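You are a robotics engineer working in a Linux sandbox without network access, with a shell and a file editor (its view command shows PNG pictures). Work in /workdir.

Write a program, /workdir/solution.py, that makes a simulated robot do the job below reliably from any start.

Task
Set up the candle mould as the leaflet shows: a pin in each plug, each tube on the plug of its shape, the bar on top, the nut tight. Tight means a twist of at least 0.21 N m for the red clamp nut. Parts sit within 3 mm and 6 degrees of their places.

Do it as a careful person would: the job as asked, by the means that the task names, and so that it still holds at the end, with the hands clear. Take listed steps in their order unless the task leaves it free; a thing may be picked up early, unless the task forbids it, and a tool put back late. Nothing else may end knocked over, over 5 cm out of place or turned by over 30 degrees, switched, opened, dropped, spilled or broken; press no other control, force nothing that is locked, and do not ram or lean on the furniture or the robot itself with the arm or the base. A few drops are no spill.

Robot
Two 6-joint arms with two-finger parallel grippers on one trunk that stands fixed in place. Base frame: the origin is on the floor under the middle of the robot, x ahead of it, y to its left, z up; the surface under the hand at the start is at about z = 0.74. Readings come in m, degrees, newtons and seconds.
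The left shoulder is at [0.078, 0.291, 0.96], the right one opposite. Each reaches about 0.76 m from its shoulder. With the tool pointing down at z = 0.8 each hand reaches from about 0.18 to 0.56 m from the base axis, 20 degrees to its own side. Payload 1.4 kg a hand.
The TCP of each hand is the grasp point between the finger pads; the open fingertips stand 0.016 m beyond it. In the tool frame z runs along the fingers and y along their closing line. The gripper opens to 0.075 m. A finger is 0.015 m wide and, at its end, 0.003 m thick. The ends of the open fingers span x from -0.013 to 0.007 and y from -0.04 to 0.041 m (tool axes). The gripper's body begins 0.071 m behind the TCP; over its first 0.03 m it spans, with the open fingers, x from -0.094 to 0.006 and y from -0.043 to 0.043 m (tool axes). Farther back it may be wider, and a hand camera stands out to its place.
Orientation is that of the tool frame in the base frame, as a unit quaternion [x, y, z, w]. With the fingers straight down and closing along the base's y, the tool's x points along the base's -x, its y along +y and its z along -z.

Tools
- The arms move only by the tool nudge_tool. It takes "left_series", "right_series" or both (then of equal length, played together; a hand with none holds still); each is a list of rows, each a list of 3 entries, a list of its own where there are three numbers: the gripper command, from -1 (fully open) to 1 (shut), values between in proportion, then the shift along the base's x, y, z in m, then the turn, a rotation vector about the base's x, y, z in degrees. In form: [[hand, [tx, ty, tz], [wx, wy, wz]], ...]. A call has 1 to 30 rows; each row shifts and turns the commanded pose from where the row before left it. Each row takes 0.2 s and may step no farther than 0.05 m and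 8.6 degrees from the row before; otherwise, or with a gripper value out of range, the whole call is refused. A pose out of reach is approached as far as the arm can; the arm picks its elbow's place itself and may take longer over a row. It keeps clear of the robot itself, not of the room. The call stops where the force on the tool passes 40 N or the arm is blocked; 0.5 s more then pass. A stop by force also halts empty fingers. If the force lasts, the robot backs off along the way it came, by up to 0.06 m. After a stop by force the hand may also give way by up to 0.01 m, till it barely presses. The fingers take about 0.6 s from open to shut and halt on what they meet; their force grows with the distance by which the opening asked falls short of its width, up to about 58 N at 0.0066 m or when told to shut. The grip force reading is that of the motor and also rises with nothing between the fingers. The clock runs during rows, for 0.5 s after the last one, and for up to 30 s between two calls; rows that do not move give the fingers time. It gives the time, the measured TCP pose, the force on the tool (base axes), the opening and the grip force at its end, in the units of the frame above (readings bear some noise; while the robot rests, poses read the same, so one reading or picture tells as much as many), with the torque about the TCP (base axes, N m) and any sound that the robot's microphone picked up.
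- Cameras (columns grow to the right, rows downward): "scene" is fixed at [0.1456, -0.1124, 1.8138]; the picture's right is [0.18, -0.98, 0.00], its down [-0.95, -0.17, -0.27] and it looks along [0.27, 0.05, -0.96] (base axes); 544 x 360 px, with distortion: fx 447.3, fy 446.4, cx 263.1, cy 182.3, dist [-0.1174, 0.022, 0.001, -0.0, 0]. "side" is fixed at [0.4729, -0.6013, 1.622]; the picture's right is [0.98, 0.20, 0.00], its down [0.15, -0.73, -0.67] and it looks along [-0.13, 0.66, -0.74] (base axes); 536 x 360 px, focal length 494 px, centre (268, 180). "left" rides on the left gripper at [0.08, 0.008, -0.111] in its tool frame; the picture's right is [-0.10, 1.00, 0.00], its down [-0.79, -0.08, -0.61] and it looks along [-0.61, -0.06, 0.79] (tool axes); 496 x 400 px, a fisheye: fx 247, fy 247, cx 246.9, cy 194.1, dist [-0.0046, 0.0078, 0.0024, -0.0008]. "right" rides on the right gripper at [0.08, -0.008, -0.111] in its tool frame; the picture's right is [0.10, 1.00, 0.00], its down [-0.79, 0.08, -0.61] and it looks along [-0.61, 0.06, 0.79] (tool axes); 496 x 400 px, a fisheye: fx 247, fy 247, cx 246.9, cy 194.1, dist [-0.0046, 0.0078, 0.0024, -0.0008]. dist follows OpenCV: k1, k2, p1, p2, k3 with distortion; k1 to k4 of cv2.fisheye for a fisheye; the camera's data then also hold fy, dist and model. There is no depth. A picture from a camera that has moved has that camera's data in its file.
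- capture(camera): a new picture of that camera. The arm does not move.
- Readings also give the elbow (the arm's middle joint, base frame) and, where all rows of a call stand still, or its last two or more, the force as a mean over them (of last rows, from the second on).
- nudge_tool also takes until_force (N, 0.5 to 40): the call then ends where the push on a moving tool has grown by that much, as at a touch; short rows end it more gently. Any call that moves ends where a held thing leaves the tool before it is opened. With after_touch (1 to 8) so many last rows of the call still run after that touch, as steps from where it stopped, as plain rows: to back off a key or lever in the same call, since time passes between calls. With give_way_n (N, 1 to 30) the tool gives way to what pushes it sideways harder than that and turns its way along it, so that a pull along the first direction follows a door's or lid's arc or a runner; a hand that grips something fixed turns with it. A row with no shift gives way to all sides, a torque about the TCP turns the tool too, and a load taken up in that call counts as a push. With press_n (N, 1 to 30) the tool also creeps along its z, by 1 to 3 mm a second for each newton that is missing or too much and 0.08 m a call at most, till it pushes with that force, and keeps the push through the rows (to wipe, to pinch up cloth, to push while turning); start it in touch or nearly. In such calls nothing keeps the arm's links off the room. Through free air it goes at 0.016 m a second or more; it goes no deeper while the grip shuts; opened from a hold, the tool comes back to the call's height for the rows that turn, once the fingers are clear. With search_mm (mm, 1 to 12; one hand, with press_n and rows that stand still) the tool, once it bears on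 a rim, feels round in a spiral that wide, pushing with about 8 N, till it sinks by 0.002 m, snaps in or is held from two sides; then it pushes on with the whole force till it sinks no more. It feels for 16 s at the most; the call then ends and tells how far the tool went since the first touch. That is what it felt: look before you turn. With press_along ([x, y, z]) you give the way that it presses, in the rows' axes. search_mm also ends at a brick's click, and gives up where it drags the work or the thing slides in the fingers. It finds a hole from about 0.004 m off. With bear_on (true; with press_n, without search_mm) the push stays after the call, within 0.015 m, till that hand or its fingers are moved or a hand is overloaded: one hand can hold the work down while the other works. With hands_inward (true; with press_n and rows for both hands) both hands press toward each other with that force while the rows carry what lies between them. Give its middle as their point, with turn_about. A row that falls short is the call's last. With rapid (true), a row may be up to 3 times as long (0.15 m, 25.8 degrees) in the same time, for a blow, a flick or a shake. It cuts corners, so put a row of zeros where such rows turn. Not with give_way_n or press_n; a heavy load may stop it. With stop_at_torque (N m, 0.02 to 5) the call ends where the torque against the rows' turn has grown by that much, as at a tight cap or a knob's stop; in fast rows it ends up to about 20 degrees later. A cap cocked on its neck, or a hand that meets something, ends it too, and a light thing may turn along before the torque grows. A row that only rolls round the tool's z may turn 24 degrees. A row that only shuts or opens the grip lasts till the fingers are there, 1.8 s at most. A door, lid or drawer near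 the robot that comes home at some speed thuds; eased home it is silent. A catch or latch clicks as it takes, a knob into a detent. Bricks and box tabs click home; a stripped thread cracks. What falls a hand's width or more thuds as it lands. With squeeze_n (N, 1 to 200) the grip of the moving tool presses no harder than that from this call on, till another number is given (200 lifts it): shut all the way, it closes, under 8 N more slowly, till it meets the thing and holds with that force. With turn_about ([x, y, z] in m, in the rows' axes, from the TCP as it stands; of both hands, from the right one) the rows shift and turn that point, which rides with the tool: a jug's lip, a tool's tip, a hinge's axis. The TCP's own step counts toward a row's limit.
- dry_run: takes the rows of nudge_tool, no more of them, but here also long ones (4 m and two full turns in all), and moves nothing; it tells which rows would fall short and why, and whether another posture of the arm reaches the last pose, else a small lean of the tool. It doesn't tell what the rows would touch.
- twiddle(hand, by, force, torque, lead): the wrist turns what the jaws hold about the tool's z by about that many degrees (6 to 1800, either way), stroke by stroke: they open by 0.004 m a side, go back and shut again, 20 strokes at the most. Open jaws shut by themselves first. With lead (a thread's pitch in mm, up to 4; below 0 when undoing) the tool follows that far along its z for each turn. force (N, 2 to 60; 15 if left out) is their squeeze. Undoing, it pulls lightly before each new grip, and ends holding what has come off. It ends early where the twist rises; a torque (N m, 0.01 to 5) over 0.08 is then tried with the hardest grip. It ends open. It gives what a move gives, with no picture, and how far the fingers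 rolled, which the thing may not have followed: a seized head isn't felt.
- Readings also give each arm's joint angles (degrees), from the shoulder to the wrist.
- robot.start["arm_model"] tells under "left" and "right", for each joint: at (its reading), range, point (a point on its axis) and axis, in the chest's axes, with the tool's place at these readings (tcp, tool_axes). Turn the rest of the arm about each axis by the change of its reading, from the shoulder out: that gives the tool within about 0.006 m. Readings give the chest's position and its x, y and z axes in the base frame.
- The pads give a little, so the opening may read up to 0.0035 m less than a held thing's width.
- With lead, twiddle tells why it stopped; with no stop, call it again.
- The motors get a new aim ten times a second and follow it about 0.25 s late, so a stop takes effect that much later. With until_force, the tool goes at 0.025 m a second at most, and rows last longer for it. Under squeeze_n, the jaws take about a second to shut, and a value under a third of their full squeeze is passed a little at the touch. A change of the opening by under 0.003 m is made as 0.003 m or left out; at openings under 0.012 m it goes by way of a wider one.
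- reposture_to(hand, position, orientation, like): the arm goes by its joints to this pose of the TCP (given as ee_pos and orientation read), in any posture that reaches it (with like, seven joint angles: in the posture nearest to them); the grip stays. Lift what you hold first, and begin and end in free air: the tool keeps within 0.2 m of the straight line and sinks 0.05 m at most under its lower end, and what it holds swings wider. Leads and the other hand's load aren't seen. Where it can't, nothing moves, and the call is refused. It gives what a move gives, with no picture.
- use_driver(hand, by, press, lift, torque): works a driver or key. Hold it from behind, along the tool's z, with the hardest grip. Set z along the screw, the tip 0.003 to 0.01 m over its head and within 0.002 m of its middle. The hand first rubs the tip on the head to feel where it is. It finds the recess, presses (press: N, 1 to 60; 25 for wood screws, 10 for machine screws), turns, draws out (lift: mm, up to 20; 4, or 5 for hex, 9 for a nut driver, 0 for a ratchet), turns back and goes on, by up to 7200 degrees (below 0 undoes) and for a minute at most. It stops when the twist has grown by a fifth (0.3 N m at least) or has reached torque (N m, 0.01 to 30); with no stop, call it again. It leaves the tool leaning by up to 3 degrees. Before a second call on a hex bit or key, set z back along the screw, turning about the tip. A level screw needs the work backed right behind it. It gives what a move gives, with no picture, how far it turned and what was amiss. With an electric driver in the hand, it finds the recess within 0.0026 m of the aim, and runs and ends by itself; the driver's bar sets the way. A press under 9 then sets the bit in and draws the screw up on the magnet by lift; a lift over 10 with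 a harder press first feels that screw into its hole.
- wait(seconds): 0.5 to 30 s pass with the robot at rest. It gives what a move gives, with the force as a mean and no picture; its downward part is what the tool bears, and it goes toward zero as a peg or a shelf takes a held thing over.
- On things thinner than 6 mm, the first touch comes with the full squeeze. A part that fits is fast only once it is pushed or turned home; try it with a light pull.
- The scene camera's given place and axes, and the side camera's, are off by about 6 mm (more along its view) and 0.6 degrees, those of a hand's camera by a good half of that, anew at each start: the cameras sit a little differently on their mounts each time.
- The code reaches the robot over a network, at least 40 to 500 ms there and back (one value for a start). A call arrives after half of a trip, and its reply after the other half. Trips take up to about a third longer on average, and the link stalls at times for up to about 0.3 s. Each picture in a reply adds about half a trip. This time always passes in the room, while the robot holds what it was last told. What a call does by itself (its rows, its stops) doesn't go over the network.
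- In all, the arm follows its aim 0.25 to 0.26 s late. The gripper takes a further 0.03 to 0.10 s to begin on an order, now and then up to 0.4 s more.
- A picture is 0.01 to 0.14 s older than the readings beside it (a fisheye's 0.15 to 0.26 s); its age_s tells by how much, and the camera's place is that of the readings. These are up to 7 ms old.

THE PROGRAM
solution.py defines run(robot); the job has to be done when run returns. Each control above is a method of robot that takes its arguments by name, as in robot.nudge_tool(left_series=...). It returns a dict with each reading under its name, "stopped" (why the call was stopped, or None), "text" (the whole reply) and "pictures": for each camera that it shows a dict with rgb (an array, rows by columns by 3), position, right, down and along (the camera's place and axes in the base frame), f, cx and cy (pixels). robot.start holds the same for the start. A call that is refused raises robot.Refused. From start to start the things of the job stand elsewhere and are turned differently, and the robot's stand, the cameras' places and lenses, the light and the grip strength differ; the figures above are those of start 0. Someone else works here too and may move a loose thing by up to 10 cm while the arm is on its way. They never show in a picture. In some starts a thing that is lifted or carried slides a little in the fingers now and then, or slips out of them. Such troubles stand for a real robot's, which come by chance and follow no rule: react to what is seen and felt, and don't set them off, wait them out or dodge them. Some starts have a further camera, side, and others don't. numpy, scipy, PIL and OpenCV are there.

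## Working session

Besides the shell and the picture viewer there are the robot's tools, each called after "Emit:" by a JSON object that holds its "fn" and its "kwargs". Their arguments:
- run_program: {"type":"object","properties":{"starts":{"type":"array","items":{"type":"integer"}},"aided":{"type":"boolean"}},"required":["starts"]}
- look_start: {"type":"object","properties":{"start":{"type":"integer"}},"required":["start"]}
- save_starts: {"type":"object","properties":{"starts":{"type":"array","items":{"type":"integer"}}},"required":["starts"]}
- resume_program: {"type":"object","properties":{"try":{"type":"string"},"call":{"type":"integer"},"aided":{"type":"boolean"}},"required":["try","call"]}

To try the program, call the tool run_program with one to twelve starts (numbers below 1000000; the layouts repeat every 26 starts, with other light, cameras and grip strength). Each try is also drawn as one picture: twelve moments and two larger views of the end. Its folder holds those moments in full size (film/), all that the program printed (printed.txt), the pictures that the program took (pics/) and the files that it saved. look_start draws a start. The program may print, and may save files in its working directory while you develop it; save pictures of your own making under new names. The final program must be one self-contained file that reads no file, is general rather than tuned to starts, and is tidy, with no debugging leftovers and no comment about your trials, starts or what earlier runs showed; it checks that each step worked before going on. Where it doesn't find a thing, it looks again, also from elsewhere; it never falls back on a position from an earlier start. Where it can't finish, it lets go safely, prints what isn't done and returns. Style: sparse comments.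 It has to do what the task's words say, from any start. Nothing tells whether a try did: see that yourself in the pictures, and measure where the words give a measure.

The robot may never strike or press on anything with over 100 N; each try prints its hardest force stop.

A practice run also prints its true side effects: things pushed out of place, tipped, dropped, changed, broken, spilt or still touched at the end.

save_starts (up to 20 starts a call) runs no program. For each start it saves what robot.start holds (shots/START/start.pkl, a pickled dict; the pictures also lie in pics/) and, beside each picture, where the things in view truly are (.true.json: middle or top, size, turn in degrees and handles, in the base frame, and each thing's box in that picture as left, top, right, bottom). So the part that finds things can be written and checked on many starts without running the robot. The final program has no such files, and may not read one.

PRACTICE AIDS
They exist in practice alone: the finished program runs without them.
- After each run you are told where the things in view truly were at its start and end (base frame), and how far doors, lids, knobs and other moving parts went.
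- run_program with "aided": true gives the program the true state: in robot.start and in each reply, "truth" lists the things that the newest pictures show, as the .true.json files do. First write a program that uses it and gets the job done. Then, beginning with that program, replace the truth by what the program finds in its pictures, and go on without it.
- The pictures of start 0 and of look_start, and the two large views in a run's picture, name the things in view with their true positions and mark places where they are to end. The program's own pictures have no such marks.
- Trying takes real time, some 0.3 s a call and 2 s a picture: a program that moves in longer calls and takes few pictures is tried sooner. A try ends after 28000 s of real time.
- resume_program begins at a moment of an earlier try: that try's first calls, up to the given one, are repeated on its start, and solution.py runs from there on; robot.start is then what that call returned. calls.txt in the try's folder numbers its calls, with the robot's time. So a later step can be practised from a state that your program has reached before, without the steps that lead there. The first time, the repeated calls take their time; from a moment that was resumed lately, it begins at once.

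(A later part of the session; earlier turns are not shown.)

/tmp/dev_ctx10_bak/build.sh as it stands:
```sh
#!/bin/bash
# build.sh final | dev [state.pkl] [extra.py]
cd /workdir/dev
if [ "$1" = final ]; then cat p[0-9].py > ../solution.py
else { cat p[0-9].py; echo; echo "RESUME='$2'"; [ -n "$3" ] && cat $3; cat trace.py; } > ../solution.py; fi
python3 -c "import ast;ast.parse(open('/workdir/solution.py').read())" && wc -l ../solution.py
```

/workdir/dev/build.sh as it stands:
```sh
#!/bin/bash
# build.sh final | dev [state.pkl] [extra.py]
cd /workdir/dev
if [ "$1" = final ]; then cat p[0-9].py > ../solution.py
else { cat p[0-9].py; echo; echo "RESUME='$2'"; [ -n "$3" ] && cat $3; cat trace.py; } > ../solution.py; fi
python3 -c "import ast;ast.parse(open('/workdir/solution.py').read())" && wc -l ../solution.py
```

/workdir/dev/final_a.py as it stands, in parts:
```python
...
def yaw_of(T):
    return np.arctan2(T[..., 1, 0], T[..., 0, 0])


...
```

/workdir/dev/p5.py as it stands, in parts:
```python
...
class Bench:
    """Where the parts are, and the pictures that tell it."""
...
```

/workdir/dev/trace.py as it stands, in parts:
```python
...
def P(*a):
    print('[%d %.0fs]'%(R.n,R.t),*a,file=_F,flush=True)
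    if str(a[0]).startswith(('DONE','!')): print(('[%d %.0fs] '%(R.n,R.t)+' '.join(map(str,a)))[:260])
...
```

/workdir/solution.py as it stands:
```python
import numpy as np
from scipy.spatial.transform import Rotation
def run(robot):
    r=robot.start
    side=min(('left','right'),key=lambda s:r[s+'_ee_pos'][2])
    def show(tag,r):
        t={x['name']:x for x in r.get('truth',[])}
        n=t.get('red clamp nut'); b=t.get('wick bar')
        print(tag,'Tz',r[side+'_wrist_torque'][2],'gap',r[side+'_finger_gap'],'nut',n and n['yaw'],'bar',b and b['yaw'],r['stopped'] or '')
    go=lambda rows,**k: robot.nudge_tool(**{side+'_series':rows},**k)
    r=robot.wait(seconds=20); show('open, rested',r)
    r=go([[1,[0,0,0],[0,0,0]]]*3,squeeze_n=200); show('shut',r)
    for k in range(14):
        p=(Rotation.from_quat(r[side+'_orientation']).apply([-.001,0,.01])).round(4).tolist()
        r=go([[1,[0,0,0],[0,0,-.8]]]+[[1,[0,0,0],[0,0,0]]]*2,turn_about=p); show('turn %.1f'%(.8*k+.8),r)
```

Emit:
{"fn": "resume_program", "kwargs": {"try": "034_start111", "call": 465, "aided": true}}

```text
start 111: the program ran to its end; ended at 1086 s after 16 calls; force stops 0; side effects: mould nut is still touched; picture: runs/035_start111/film.png
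truly, at the start (base frame, m): wick pin middle [0.403, -0.18, 0.793], turned -110.0 degrees; wick pin middle [0.437, -0.193, 0.793], turned -110.0 degrees; wick pin middle [0.47, -0.205, 0.793], turned -110.0 degrees; wick pin middle [0.504, -0.218, 0.793], turned -110.0 degrees; round mould tube middle [0.564, 0.079, 0.775], turned 177.0 degrees; square mould tube middle [0.385, 0.258, 0.775], turned -17.0 degrees; oval mould tube middle [0.678, 0.303, 0.775], turned -87.0 degrees; hexagonal mould tube middle [0.509, 0.267, 0.775], turned 140.0 degrees; wick bar middle [0.384, -0.004, 0.745], turned -82.0 degrees; red clamp nut middle [0.568, 0.002, 0.747], turned 162.0 degrees; orange ring tile middle [0.349, -0.427, 0.754], turned -82.0 degrees; indigo ring tile middle [0.349, -0.515, 0.754], turned -82.0 degrees; green ring tile middle [0.349, -0.339, 0.754], turned -98.0 degrees; yellow ring tile middle [0.423, -0.427, 0.754], turned -98.0 degrees; magenta ring tile middle [0.423, -0.515, 0.754], turned -98.0 degrees; teal ring tile middle [0.423, -0.339, 0.754], turned -86.0 degrees
truly, at the end (base frame, m): wick pin middle [0.48, 0.144, 0.805], turned -91.0 degrees; wick pin middle [0.48, 0.088, 0.805], turned -90.0 degrees; wick pin middle [0.48, 0.0, 0.805], turned -77.0 degrees; wick pin middle [0.479, -0.056, 0.805], turned -90.0 degrees; round mould tube middle [0.48, 0.145, 0.795], turned 101.0 degrees; square mould tube middle [0.48, 0.089, 0.795], turned -90.0 degrees; oval mould tube middle [0.48, 0.001, 0.795], turned -90.0 degrees; hexagonal mould tube middle [0.48, -0.055, 0.795], turned 90.0 degrees; wick bar middle [0.48, 0.045, 0.835], turned -90.0 degrees; red clamp nut middle [0.48, 0.045, 0.847], turned 180.0 degrees; candle mould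 base middle [0.48, 0.045, 0.796], turned -90.0 degrees; leaflet middle [0.711, 0.045, 0.873], turned -90.0 degrees; wick pin block middle [0.451, -0.197, 0.753], turned -111.0 degrees; indigo ring tile middle [0.349, -0.515, 0.754], turned -82.0 degrees; orange ring tile middle [0.349, -0.427, 0.754], turned -82.0 degrees; magenta ring tile middle [0.423, -0.515, 0.754], turned -98.0 degrees
open, rested Tz 0.05 gap 0.0386 nut -173.0 bar -90.0 
shut Tz 0.09 gap 0.0287 nut -173.0 bar -90.0 
turn 0.8 Tz 0.15 gap 0.0287 nut -173.0 bar -90.0 
turn 1.6 Tz 0.25 gap 0.0287 nut -173.0 bar -90.0 
turn 2.4 Tz 0.35 gap 0.0287 nut -173.0 bar -90.0 
turn 3.2 Tz 0.47 gap 0.0287 nut -173.0 bar -90.0 
turn 4.0 Tz 0.43 gap 0.0287 nut -174.0 bar -90.0 
turn 4.8 Tz 0.42 gap 0.0287 nut -174.0 bar -90.0 
turn 5.6 Tz 0.5 gap 0.0287 nut -175.0 bar -90.0 
turn 6.4 Tz 0.46 gap 0.0287 nut -176.0 bar -90.0 
turn 7.2 Tz 0.5 gap 0.0287 nut -177.0 bar -90.0 
turn 8.0 Tz 0.6 gap 0.0287 nut -178.0 bar -90.0 
turn 8.8 Tz 0.59 gap 0.0287 nut -178.0 bar -90.0 
turn 9.6 Tz 0.56 gap 0.0287 nut -179.0 bar -90.0 
turn 10.4 Tz 0.6 gap 0.0287 nut -180.0 bar -90.0 
turn 11.2 Tz 0.52 gap 0.0287 nut 180.0 bar -90.0
```

```bash
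cd /workdir/dev
cat > x_blind.py <<'E'
_ff=Bench.find_fixtures
def _blind(s,view):
    mode=int(abs(s.robot.start['right_ee_pos'][0])*1e4+.5)%2
    if not view.fisheye and mode==0:
        P('! blind to base'); return False
    ok=_ff(s,view)
    if not view.fisheye:
        P('! blind to leaflet; scene says',s.base.T[:2,3]*1e3,(inv(s.base.T)@s.leaflet.T)[:2,3]*1e3); s.leaflet.T=None; return False
    P('! hand view',ok,None if s.base.T is None else (s.base.T[:2,3]*1e3,np.degrees(yaw_of(s.base.T))),None if s.leaflet.T is None else (inv(s.base.T)@s.leaflet.T)[:2,3]*1e3)
    return ok
Bench.find_fixtures=_blind
_steps=Job.steps
def _few(s):
    for k,x in enumerate(_steps(s)):
        if k<2 or k==12: yield x
Job.steps=_few
E
./build.sh dev "" x_blind.py
```

```text
2098 ../solution.py
```

Emit:
{"fn": "run_program", "kwargs": {"starts": [1,4,8,21,12,25], "aided": true}}

```text
start 1: the program ran to its end; ended at 159 s after 69 calls; force stops 0; side effects: none; picture: runs/036_start1/film.png
truly, at the start (base frame, m): wick pin middle [0.406, -0.287, 0.793], turned -97.0 degrees; wick pin middle [0.442, -0.291, 0.793], turned -97.0 degrees; wick pin middle [0.478, -0.295, 0.793], turned -97.0 degrees; wick pin middle [0.514, -0.299, 0.793], turned -97.0 degrees; round mould tube middle [0.6, 0.209, 0.775], turned -155.0 degrees; square mould tube middle [0.518, 0.173, 0.775], turned 175.0 degrees; oval mould tube middle [0.39, 0.217, 0.775], turned 42.0 degrees; hexagonal mould tube middle [0.573, 0.089, 0.775], turned -1.0 degrees; wick bar middle [0.358, -0.043, 0.745], turned -78.0 degrees; red clamp nut middle [0.324, -0.246, 0.747], turned -68.0 degrees; green ring tile middle [0.349, -0.439, 0.754], turned -98.0 degrees; orange ring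 tile middle [0.349, -0.527, 0.754], turned -82.0 degrees; candle mould base middle [0.48, -0.055, 0.796], turned -90.0 degrees; indigo ring tile middle [0.349, -0.615, 0.754], turned -82.0 degrees; teal ring tile middle [0.423, -0.439, 0.754], turned -86.0 degrees; yellow ring tile middle [0.423, -0.527, 0.754], turned -98.0 degrees
truly, at the end (base frame, m): wick pin middle [0.479, 0.044, 0.805], turned -44.0 degrees; wick pin middle [0.442, -0.291, 0.793], turned -96.0 degrees; wick pin middle [0.477, -0.295, 0.793], turned -96.0 degrees; wick pin middle [0.513, -0.299, 0.793], turned -96.0 degrees; round mould tube middle [0.6, 0.209, 0.775], turned -155.0 degrees; square mould tube middle [0.518, 0.173, 0.775], turned 175.0 degrees; oval mould tube middle [0.39, 0.217, 0.775], turned 42.0 degrees; hexagonal mould tube middle [0.573, 0.089, 0.775], turned -1.0 degrees; wick bar middle [0.358, -0.043, 0.745], turned -78.0 degrees; red clamp nut middle [0.324, -0.246, 0.747], turned -68.0 degrees; orange ring tile middle [0.349, -0.527, 0.754], turned -82.0 degrees; indigo ring tile middle [0.349, -0.615, 0.754], turned -82.0 degrees; green ring tile middle [0.349, -0.439, 0.754], turned -98.0 degrees; yellow ring tile middle [0.423, -0.527, 0.754], turned -98.0 degrees; magenta ring tile middle [0.423, -0.615, 0.754], turned -98.0 degrees; teal ring tile middle [0.423, -0.439, 0.754], turned -86.0 degrees
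[3 9s] ! blind to base
[5 14s] ! hand view True (array([455.7, -22.1]), np.float64(89.41534363069998)) [  -0.8 -135.2]
[69 159s] DONE pin 1.4/0/2 pin 55.0/0/2 pin 143.0/0/2 pin 199.0/0/2 squ 188.9/85/0 ova 329.2/132/0 rou 204.2/0/0 hex 261.9/29/0 bar 152.0/12/0 nut 266.2/0/0

start 4: the program ran to its end; ended at 390 s after 167 calls; force stops 0; side effects: none; picture: runs/036_start4/film.png
truly, at the start (base frame, m): wick pin middle [0.376, -0.024, 0.793], turned -145.0 degrees; wick pin middle [0.397, -0.053, 0.793], turned -145.0 degrees; wick pin middle [0.418, -0.083, 0.793], turned -145.0 degrees; wick pin middle [0.438, -0.112, 0.793], turned -145.0 degrees; round mould tube middle [0.398, 0.075, 0.775], turned 152.0 degrees; square mould tube middle [0.769, 0.143, 0.775], turned 98.0 degrees; oval mould tube middle [0.537, -0.127, 0.775], turned -49.0 degrees; hexagonal mould tube middle [0.742, 0.239, 0.775], turned 11.0 degrees; wick bar middle [0.567, 0.135, 0.745], turned -131.0 degrees; red clamp nut middle [0.596, -0.069, 0.747], turned -112.0 degrees; teal ring tile middle [0.272, -0.185, 0.754], turned -131.0 degrees; green ring tile middle [0.219, -0.133, 0.754], turned -143.0 degrees; violet ring tile middle [0.324, -0.238, 0.754], turned -135.0 degrees; wick pin block middle [0.408, -0.066, 0.753], turned -145.0 degrees; yellow ring tile middle [0.209, -0.247, 0.754], turned -143.0 degrees; orange ring tile middle [0.157, -0.195, 0.754], turned -127.0 degrees
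truly, at the end (base frame, m): wick pin middle [0.652, 0.117, 0.805], turned -119.0 degrees; wick pin middle [0.397, -0.053, 0.793], turned -145.0 degrees; wick pin middle [0.417, -0.083, 0.793], turned -145.0 degrees; wick pin middle [0.438, -0.112, 0.793], turned -145.0 degrees; round mould tube middle [0.398, 0.075, 0.775], turned 152.0 degrees; square mould tube middle [0.607, 0.199, 0.775], turned 74.0 degrees; oval mould tube middle [0.537, -0.127, 0.775], turned -49.0 degrees; hexagonal mould tube middle [0.742, 0.239, 0.775], turned 11.0 degrees; wick bar middle [0.502, 0.131, 0.745], turned 60.0 degrees; red clamp nut middle [0.561, 0.13, 0.747], turned -97.0 degrees; leaflet middle [0.22, -0.644, 0.873], turned -135.0 degrees; amber ring tile middle [0.252, -0.414, 0.754], turned -135.0 degrees; vermilion ring tile middle [0.2, -0.362, 0.754], turned -139.0 degrees; blue ring tile middle [0.314, -0.352, 0.754], turned -139.0 degrees; lime ring tile middle [0.262, -0.3, 0.754], turned -135.0 degrees; magenta ring tile middle [0.147, -0.31, 0.754], turned -143.0 degrees
[3 9s] ! blind to leaflet; scene says [582.7  59.9] [   0.8 -132.6]
[5 16s] ! hand view True (array([582.7,  59.9]), np.float64(44.595645722885216)) [   0.5 -132.3]
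[61 164s] ! staged 
[72 189s] ! trouble the nut is not where it was
Trying again, as the nut is not where it was.
[75 193s] ! found nut [593.6 -54.2 746.7] lean 0
[109 265s] ! staged 
[137 328s] ! staged 
[167 390s] DONE pin 1.7/0/3 pin 55.0/0/3 pin 143.0/0/3 pin 112.3/0/3 squ 123.7/29/0 ova 144.0/86/0 rou 259.8/0/0 hex 350.3/26/0 bar 147.8/15/0 nut 132.7/0/0

start 8: the program ran to its end; ended at 154 s after 63 calls; force stops 0; side effects: none; picture: runs/036_start8/film.png
truly, at the start (base frame, m): wick pin middle [0.364, -0.192, 0.793], turned -102.0 degrees; wick pin middle [0.399, -0.199, 0.793], turned -102.0 degrees; wick pin middle [0.434, -0.207, 0.793], turned -102.0 degrees; wick pin middle [0.47, -0.214, 0.793], turned -102.0 degrees; round mould tube middle [0.432, 0.268, 0.775], turned 111.0 degrees; square mould tube middle [0.552, 0.245, 0.775], turned -58.0 degrees; oval mould tube middle [0.553, 0.171, 0.775], turned -105.0 degrees; hexagonal mould tube middle [0.351, 0.221, 0.775], turned -87.0 degrees; wick bar middle [0.352, 0.035, 0.745], turned -83.0 degrees; red clamp nut middle [0.541, -0.261, 0.747], turned 30.0 degrees; orange ring tile middle [0.349, -0.477, 0.754], turned -82.0 degrees; green ring tile middle [0.349, -0.389, 0.754], turned -98.0 degrees; indigo ring tile middle [0.349, -0.565, 0.754], turned -82.0 degrees; yellow ring tile middle [0.423, -0.477, 0.754], turned -98.0 degrees; teal ring tile middle [0.423, -0.389, 0.754], turned -86.0 degrees; magenta ring tile middle [0.423, -0.565, 0.754], turned -98.0 degrees
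truly, at the end (base frame, m): wick pin middle [0.478, -0.104, 0.805], turned -59.0 degrees; wick pin middle [0.399, -0.199, 0.793], turned -102.0 degrees; wick pin middle [0.434, -0.207, 0.793], turned -102.0 degrees; wick pin middle [0.47, -0.214, 0.793], turned -102.0 degrees; round mould tube middle [0.432, 0.268, 0.775], turned 111.0 degrees; square mould tube middle [0.552, 0.245, 0.775], turned -58.0 degrees; oval mould tube middle [0.553, 0.171, 0.775], turned -105.0 degrees; hexagonal mould tube middle [0.351, 0.221, 0.775], turned -87.0 degrees; wick bar middle [0.352, 0.035, 0.745], turned -83.0 degrees; red clamp nut middle [0.541, -0.261, 0.747], turned 30.0 degrees; orange ring tile middle [0.349, -0.477, 0.754], turned -82.0 degrees; indigo ring tile middle [0.349, -0.565, 0.754], turned -82.0 degrees; green ring tile middle [0.349, -0.389, 0.754], turned -98.0 degrees; yellow ring tile middle [0.423, -0.477, 0.754], turned -98.0 degrees; magenta ring tile middle [0.423, -0.565, 0.754], turned -98.0 degrees; teal ring tile middle [0.423, -0.389, 0.754], turned -86.0 degrees
[3 7s] ! blind to leaflet; scene says [484.3  -9.1] [  24.  -132.2]
[5 14s] ! hand view True (array([484.3,  -9.1]), np.float64(90.09851334047067)) [  22.4 -134.5]
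[63 153s] DONE pin 2.2/0/3 pin 55.0/0/3 pin 143.0/0/3 pin 199.0/0/3 squ 219.1/32/0 ova 232.6/165/0 rou 180.6/0/0 hex 351.2/3/0 bar 161.4/7/0 nut 281.6/0/0

start 21: the program ran to its end; ended at 168 s after 60 calls; force stops 0; side effects: none; picture: runs/036_start21/film.png
truly, at the start (base frame, m): wick pin middle [0.465, -0.245, 0.793], turned -78.0 degrees; wick pin middle [0.5, -0.238, 0.793], turned -78.0 degrees; wick pin middle [0.535, -0.23, 0.793], turned -78.0 degrees; wick pin middle [0.57, -0.223, 0.793], turned -78.0 degrees; round mould tube middle [0.405, 0.239, 0.775], turned 59.0 degrees; square mould tube middle [0.328, 0.236, 0.775], turned 41.0 degrees; oval mould tube middle [0.564, 0.063, 0.775], turned -173.0 degrees; hexagonal mould tube middle [0.537, 0.236, 0.775], turned 119.0 degrees; wick bar middle [0.371, 0.041, 0.745], turned -86.0 degrees; red clamp nut middle [0.328, -0.158, 0.747], turned -25.0 degrees; orange ring tile middle [0.349, -0.477, 0.754], turned -82.0 degrees; green ring tile middle [0.349, -0.389, 0.754], turned -98.0 degrees; indigo ring tile middle [0.349, -0.565, 0.754], turned -82.0 degrees; yellow ring tile middle [0.423, -0.477, 0.754], turned -98.0 degrees; teal ring tile middle [0.423, -0.389, 0.754], turned -86.0 degrees; magenta ring tile middle [0.423, -0.565, 0.754], turned -98.0 degrees
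truly, at the end (base frame, m): wick pin middle [0.48, -0.106, 0.805], turned -59.0 degrees; wick pin middle [0.499, -0.238, 0.793], turned -78.0 degrees; wick pin middle [0.535, -0.231, 0.793], turned -78.0 degrees; wick pin middle [0.57, -0.223, 0.793], turned -78.0 degrees; round mould tube middle [0.405, 0.239, 0.775], turned 59.0 degrees; square mould tube middle [0.328, 0.236, 0.775], turned 41.0 degrees; oval mould tube middle [0.564, 0.063, 0.775], turned -173.0 degrees; hexagonal mould tube middle [0.537, 0.236, 0.775], turned 119.0 degrees; wick bar middle [0.371, 0.041, 0.745], turned -86.0 degrees; red clamp nut middle [0.328, -0.158, 0.747], turned -25.0 degrees; orange ring tile middle [0.349, -0.477, 0.754], turned -82.0 degrees; indigo ring tile middle [0.349, -0.565, 0.754], turned -82.0 degrees; green ring tile middle [0.349, -0.389, 0.754], turned -98.0 degrees; yellow ring tile middle [0.423, -0.477, 0.754], turned -98.0 degrees; magenta ring tile middle [0.423, -0.565, 0.754], turned -98.0 degrees; teal ring tile middle [0.423, -0.389, 0.754], turned -86.0 degrees
[3 10s] ! blind to leaflet; scene says [476.6 -11.3] [  56.8 -123. ]
[5 17s] ! hand view True (array([476.6, -11.3]), np.float64(90.52038093794813)) [  57.4 -124.4]
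[60 167s] DONE pin 1.0/0/2 pin 57.0/0/2 pin 145.0/0/2 pin 201.0/0/2 squ 249.6/41/0 ova 141.4/97/0 rou 163.6/0/0 hex 346.3/29/0 bar 148.5/4/0 nut 237.9/0/0

start 12: the program ran to its end; ended at 141 s after 59 calls; force stops 0; side effects: none; picture: runs/036_start12/film.png
truly, at the start (base frame, m): wick pin middle [0.41, -0.102, 0.793], turned -85.0 degrees; wick pin middle [0.446, -0.099, 0.793], turned -85.0 degrees; wick pin middle [0.482, -0.095, 0.793], turned -85.0 degrees; wick pin middle [0.517, -0.092, 0.793], turned -85.0 degrees; round mould tube middle [0.464, 0.283, 0.775], turned 138.0 degrees; square mould tube middle [0.338, 0.285, 0.775], turned 133.0 degrees; oval mould tube middle [0.549, 0.357, 0.775], turned -52.0 degrees; hexagonal mould tube middle [0.396, 0.379, 0.775], turned -113.0 degrees; wick bar middle [0.359, 0.081, 0.745], turned 69.0 degrees; red clamp nut middle [0.383, -0.186, 0.747], turned 37.0 degrees; orange ring tile middle [0.349, -0.377, 0.754], turned -82.0 degrees; indigo ring tile middle [0.349, -0.465, 0.754], turned -82.0 degrees; green ring tile middle [0.349, -0.289, 0.754], turned -98.0 degrees; yellow ring tile middle [0.423, -0.377, 0.754], turned -98.0 degrees; magenta ring tile middle [0.423, -0.465, 0.754], turned -98.0 degrees; candle mould base middle [0.48, 0.095, 0.796], turned -90.0 degrees
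truly, at the end (base frame, m): wick pin middle [0.479, -0.006, 0.805], turned -60.0 degrees; wick pin middle [0.445, -0.099, 0.793], turned -85.0 degrees; wick pin middle [0.481, -0.096, 0.793], turned -84.0 degrees; wick pin middle [0.517, -0.092, 0.793], turned -84.0 degrees; round mould tube middle [0.464, 0.283, 0.775], turned 138.0 degrees; square mould tube middle [0.338, 0.285, 0.775], turned 133.0 degrees; oval mould tube middle [0.549, 0.357, 0.775], turned -52.0 degrees; hexagonal mould tube middle [0.396, 0.379, 0.775], turned -113.0 degrees; wick bar middle [0.359, 0.081, 0.745], turned 69.0 degrees; red clamp nut middle [0.383, -0.186, 0.747], turned 37.0 degrees; indigo ring tile middle [0.349, -0.465, 0.754], turned -82.0 degrees; orange ring tile middle [0.349, -0.377, 0.754], turned -82.0 degrees; magenta ring tile middle [0.423, -0.465, 0.754], turned -98.0 degrees; yellow ring tile middle [0.423, -0.377, 0.754], turned -98.0 degrees; green ring tile middle [0.349, -0.289, 0.754], turned -98.0 degrees; vermilion ring tile middle [0.497, -0.465, 0.754], turned -94.0 degrees
[3 8s] ! blind to leaflet; scene says [484.2  93.7] [-36.2 -95.9]
[5 15s] ! hand view True (array([484.2,  93.7]), np.float64(90.7201417341001)) [-35.9 -96.5]
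[59 141s] DONE pin 1.4/0/3 pin 57.0/0/3 pin 145.0/0/3 pin 201.0/0/3 squ 204.6/43/0 ova 314.3/38/0 rou 91.6/0/0 hex 393.6/37/0 bar 151.3/159/0 nut 313.7/0/0

start 25: the program ran to its end; ended at 161 s after 60 calls; force stops 0; side effects: none; picture: runs/036_start25/film.png
truly, at the start (base frame, m): wick pin middle [0.374, -0.23, 0.793], turned -104.0 degrees; wick pin middle [0.409, -0.238, 0.793], turned -104.0 degrees; wick pin middle [0.443, -0.247, 0.793], turned -104.0 degrees; wick pin middle [0.478, -0.256, 0.793], turned -104.0 degrees; round mould tube middle [0.315, 0.281, 0.775], turned -137.0 degrees; square mould tube middle [0.684, 0.276, 0.775], turned -84.0 degrees; oval mould tube middle [0.457, 0.192, 0.775], turned 100.0 degrees; hexagonal mould tube middle [0.533, 0.257, 0.775], turned 67.0 degrees; wick bar middle [0.354, 0.013, 0.745], turned -83.0 degrees; red clamp nut middle [0.384, -0.161, 0.747], turned -126.0 degrees; wick pin block middle [0.426, -0.241, 0.753], turned -104.0 degrees; candle mould base middle [0.48, -0.005, 0.796], turned -90.0 degrees; green ring tile middle [0.349, -0.389, 0.754], turned -98.0 degrees; teal ring tile middle [0.423, -0.389, 0.754], turned -86.0 degrees; leaflet middle [0.68, -0.055, 0.873], turned -88.0 degrees; violet ring tile middle [0.497, -0.389, 0.754], turned -90.0 degrees
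truly, at the end (base frame, m): wick pin middle [0.48, 0.097, 0.805], turned -45.0 degrees; wick pin middle [0.408, -0.239, 0.793], turned -104.0 degrees; wick pin middle [0.443, -0.248, 0.793], turned -104.0 degrees; wick pin middle [0.478, -0.256, 0.793], turned -104.0 degrees; round mould tube middle [0.315, 0.281, 0.775], turned -137.0 degrees; square mould tube middle [0.684, 0.276, 0.775], turned -84.0 degrees; oval mould tube middle [0.457, 0.192, 0.775], turned 100.0 degrees; hexagonal mould tube middle [0.533, 0.257, 0.775], turned 67.0 degrees; wick bar middle [0.354, 0.013, 0.745], turned -83.0 degrees; red clamp nut middle [0.384, -0.161, 0.747], turned -126.0 degrees; orange ring tile middle [0.349, -0.477, 0.754], turned -82.0 degrees; indigo ring tile middle [0.349, -0.565, 0.754], turned -82.0 degrees; green ring tile middle [0.349, -0.389, 0.754], turned -98.0 degrees; yellow ring tile middle [0.423, -0.477, 0.754], turned -98.0 degrees; magenta ring tile middle [0.423, -0.565, 0.754], turned -98.0 degrees; teal ring tile middle [0.423, -0.389, 0.754], turned -86.0 degrees
[3 9s] ! blind to base
[5 15s] ! hand view True (array([471.8, -18.5]), np.float64(88.95656574280287)) [ -52.4 -104. ]
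[60 160s] DONE pin 2.0/0/2 pin 58.0/0/2 pin 146.0/0/2 pin 148.2/0/3 squ 313.3/6/0 ova 242.9/10/0 rou 249.4/0/0 hex 366.4/37/0 bar 155.8/7/0 nut 208.8/0/0
```

```bash
cd /workdir/runs; for r in 022 023 024 025 026 027 028 029 030 031 032 033; do n=$(ls -d ${r}_* 2>/dev/null | wc -l); echo "== $r n=$n"; grep -H -E '! trouble|GIVE UP|! found' ${r}_*/trace.txt 2>/dev/null | sed -E 's/\/trace.txt:\[[0-9]+ [0-9]+s\] ! / /; s/\[[^]]*\]//' | sed -E 's/^[0-9]+_start//; s/trouble the //' | sort | uniq -c | awk '{$1=$1};1' | tr '\n' ';' | cut -c1-1100; echo; done
```

```text
== 022 n=12
2 10 nut is not where it was;2 10 oval tube is not between the fingers;1 10 oval tube is not where it was;1 13 bar does not go on;1 19 pin does not go in;1 19 square tube is not between the fingers;1 2 hexagonal tube slipped out of the fingers;2 3 hexagonal tube was not found;1 3 oval tube slipped out of the fingers;1 3 right arm was stopped on its way;3 4 trouble there is no grasp for the pin;1 5 hexagonal tube does not go on;3 5 nut is not where it was;3 6 bar does not go on;3 7 bar does not go on;2 8 bar does not go on;3 8 nut is not where it was;3 9 hexagonal tube is not between the fingers;

== 023 n=1

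== 024 n=12
1 12 nut does not take the thread;1 14 GIVE UP the oval tube is not where it was;4 14 oval tube is not where it was;1 14 oval tube slipped out of the fingers;1 14 oval tube was not found;1 3 round tube sits too high;1 4 trouble there is no grasp for the bar;1 6 GIVE UP there is no grasp for the bar;1 6 bar is not on the mould;5 6 trouble there is no grasp for the bar;

== 025 n=8
1 1 GIVE UP the hexagonal tube is not where it was;6 1 hexagonal tube is not where it was;1 2 bar is not where it was;

== 026 n=6
1 0 GIVE UP there is no grasp for the oval tube;1 0 found oval tube lean 89;1 0 left arm was stopped on its way;1 0 oval tube is not between the fingers;2 0 oval tube slipped out of the fingers;2 0 trouble drill;2 0 trouble there is no grasp for the oval tube;1 13 found square tube lean 88;1 13 trouble drill;1 5 GIVE UP there is no grasp for the oval tube;2 5 trouble drill;6 5 trouble there is no grasp for the oval tube;1 7 found oval tube lean 0;1 7 found square tube lean 1;2 7 trouble drill;1 8 trouble drill;

== 027 n=6
1 1 GIVE UP the square tube was not found;1 1 found square tube lean 88;1 1 square tube is not where it was;3 1 square tube was not found;1 1 trouble drill;2 1 trouble there is no grasp for the square tube;1 13 GIVE UP the round tube was not found;1 13 found oval tube lean 110;1 13 found square tube lean 91;6 13 round tube was not found;3 13 trouble drill;1 2 GIVE UP there is no grasp for the square tube;1 2 found square tube lean 89;1 2 trouble drill;6 2 trouble there is no grasp for the square tube;1 3 GIVE UP the hexagonal tube is not where it was;1 3 found hexagonal tube lean 18;1 3 found hexagonal tube lean 7;1 3 found oval tube lean 1;1 3 found round tube lean 1;1 3 found square tube lean 95;2 3 hexagonal tube is not where it was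;4 3 trouble drill;4 3 trouble there is no grasp for the hexagonal tube;1 3 trouble there is no grasp for the square tube;1 7 GIVE UP there is no grasp for the round tube;1 7 found oval tube lean 2;1 7 found round tube lean 89;1 7 found square tube lean 2;2 7 left arm was stopped on its way;1 7 round tube was not found;3 7 trouble drill;5 7 trouble ther

== 028 n=12
1 27 bar slipped out of the fingers;1 27 found bar lean 3;1 27 round tube does not sit right;1 30 GIVE UP the pin block is not where it was;6 30 found pin block lean 0;7 30 pin block is not where it was;1 39 GIVE UP the pin does not go home;7 39 pin does not go home;1 42 nut does not take the thread;1 44 found round tube lean 0;1 44 round tube is not where it was;1 45 found pin block lean 0;1 45 nut is not between the fingers;1 45 pin block is not where it was;

== 029 n=1
1 42 GIVE UP drill over;1 42 trouble drill over;

== 030 n=1
1 42 GIVE UP drill over;1 42 trouble drill over;

== 031 n=1
1 42 GIVE UP drill over;1 42 trouble drill over;

== 032 n=1
1 42 GIVE UP drill over;1 42 trouble drill over;

== 033 n=12
1 30 bar does not sit right;1 46 found round tube lean 0;1 46 round tube is not where it was;2 48 bar slipped out of the fingers;1 48 found bar lean 2;1 48 found bar lean 3;1 49 found bar lean 0;1 49 left arm was stopped on its way;
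```

```bash
cd /workdir/dev; ./build.sh final; cp ../solution.py final_b.py; awk 'length>120' ../solution.py; grep -n -E 'truth|open\(|pickle|RESUME|debug|start [0-9]' ../solution.py
```

```text
1935 ../solution.py
```

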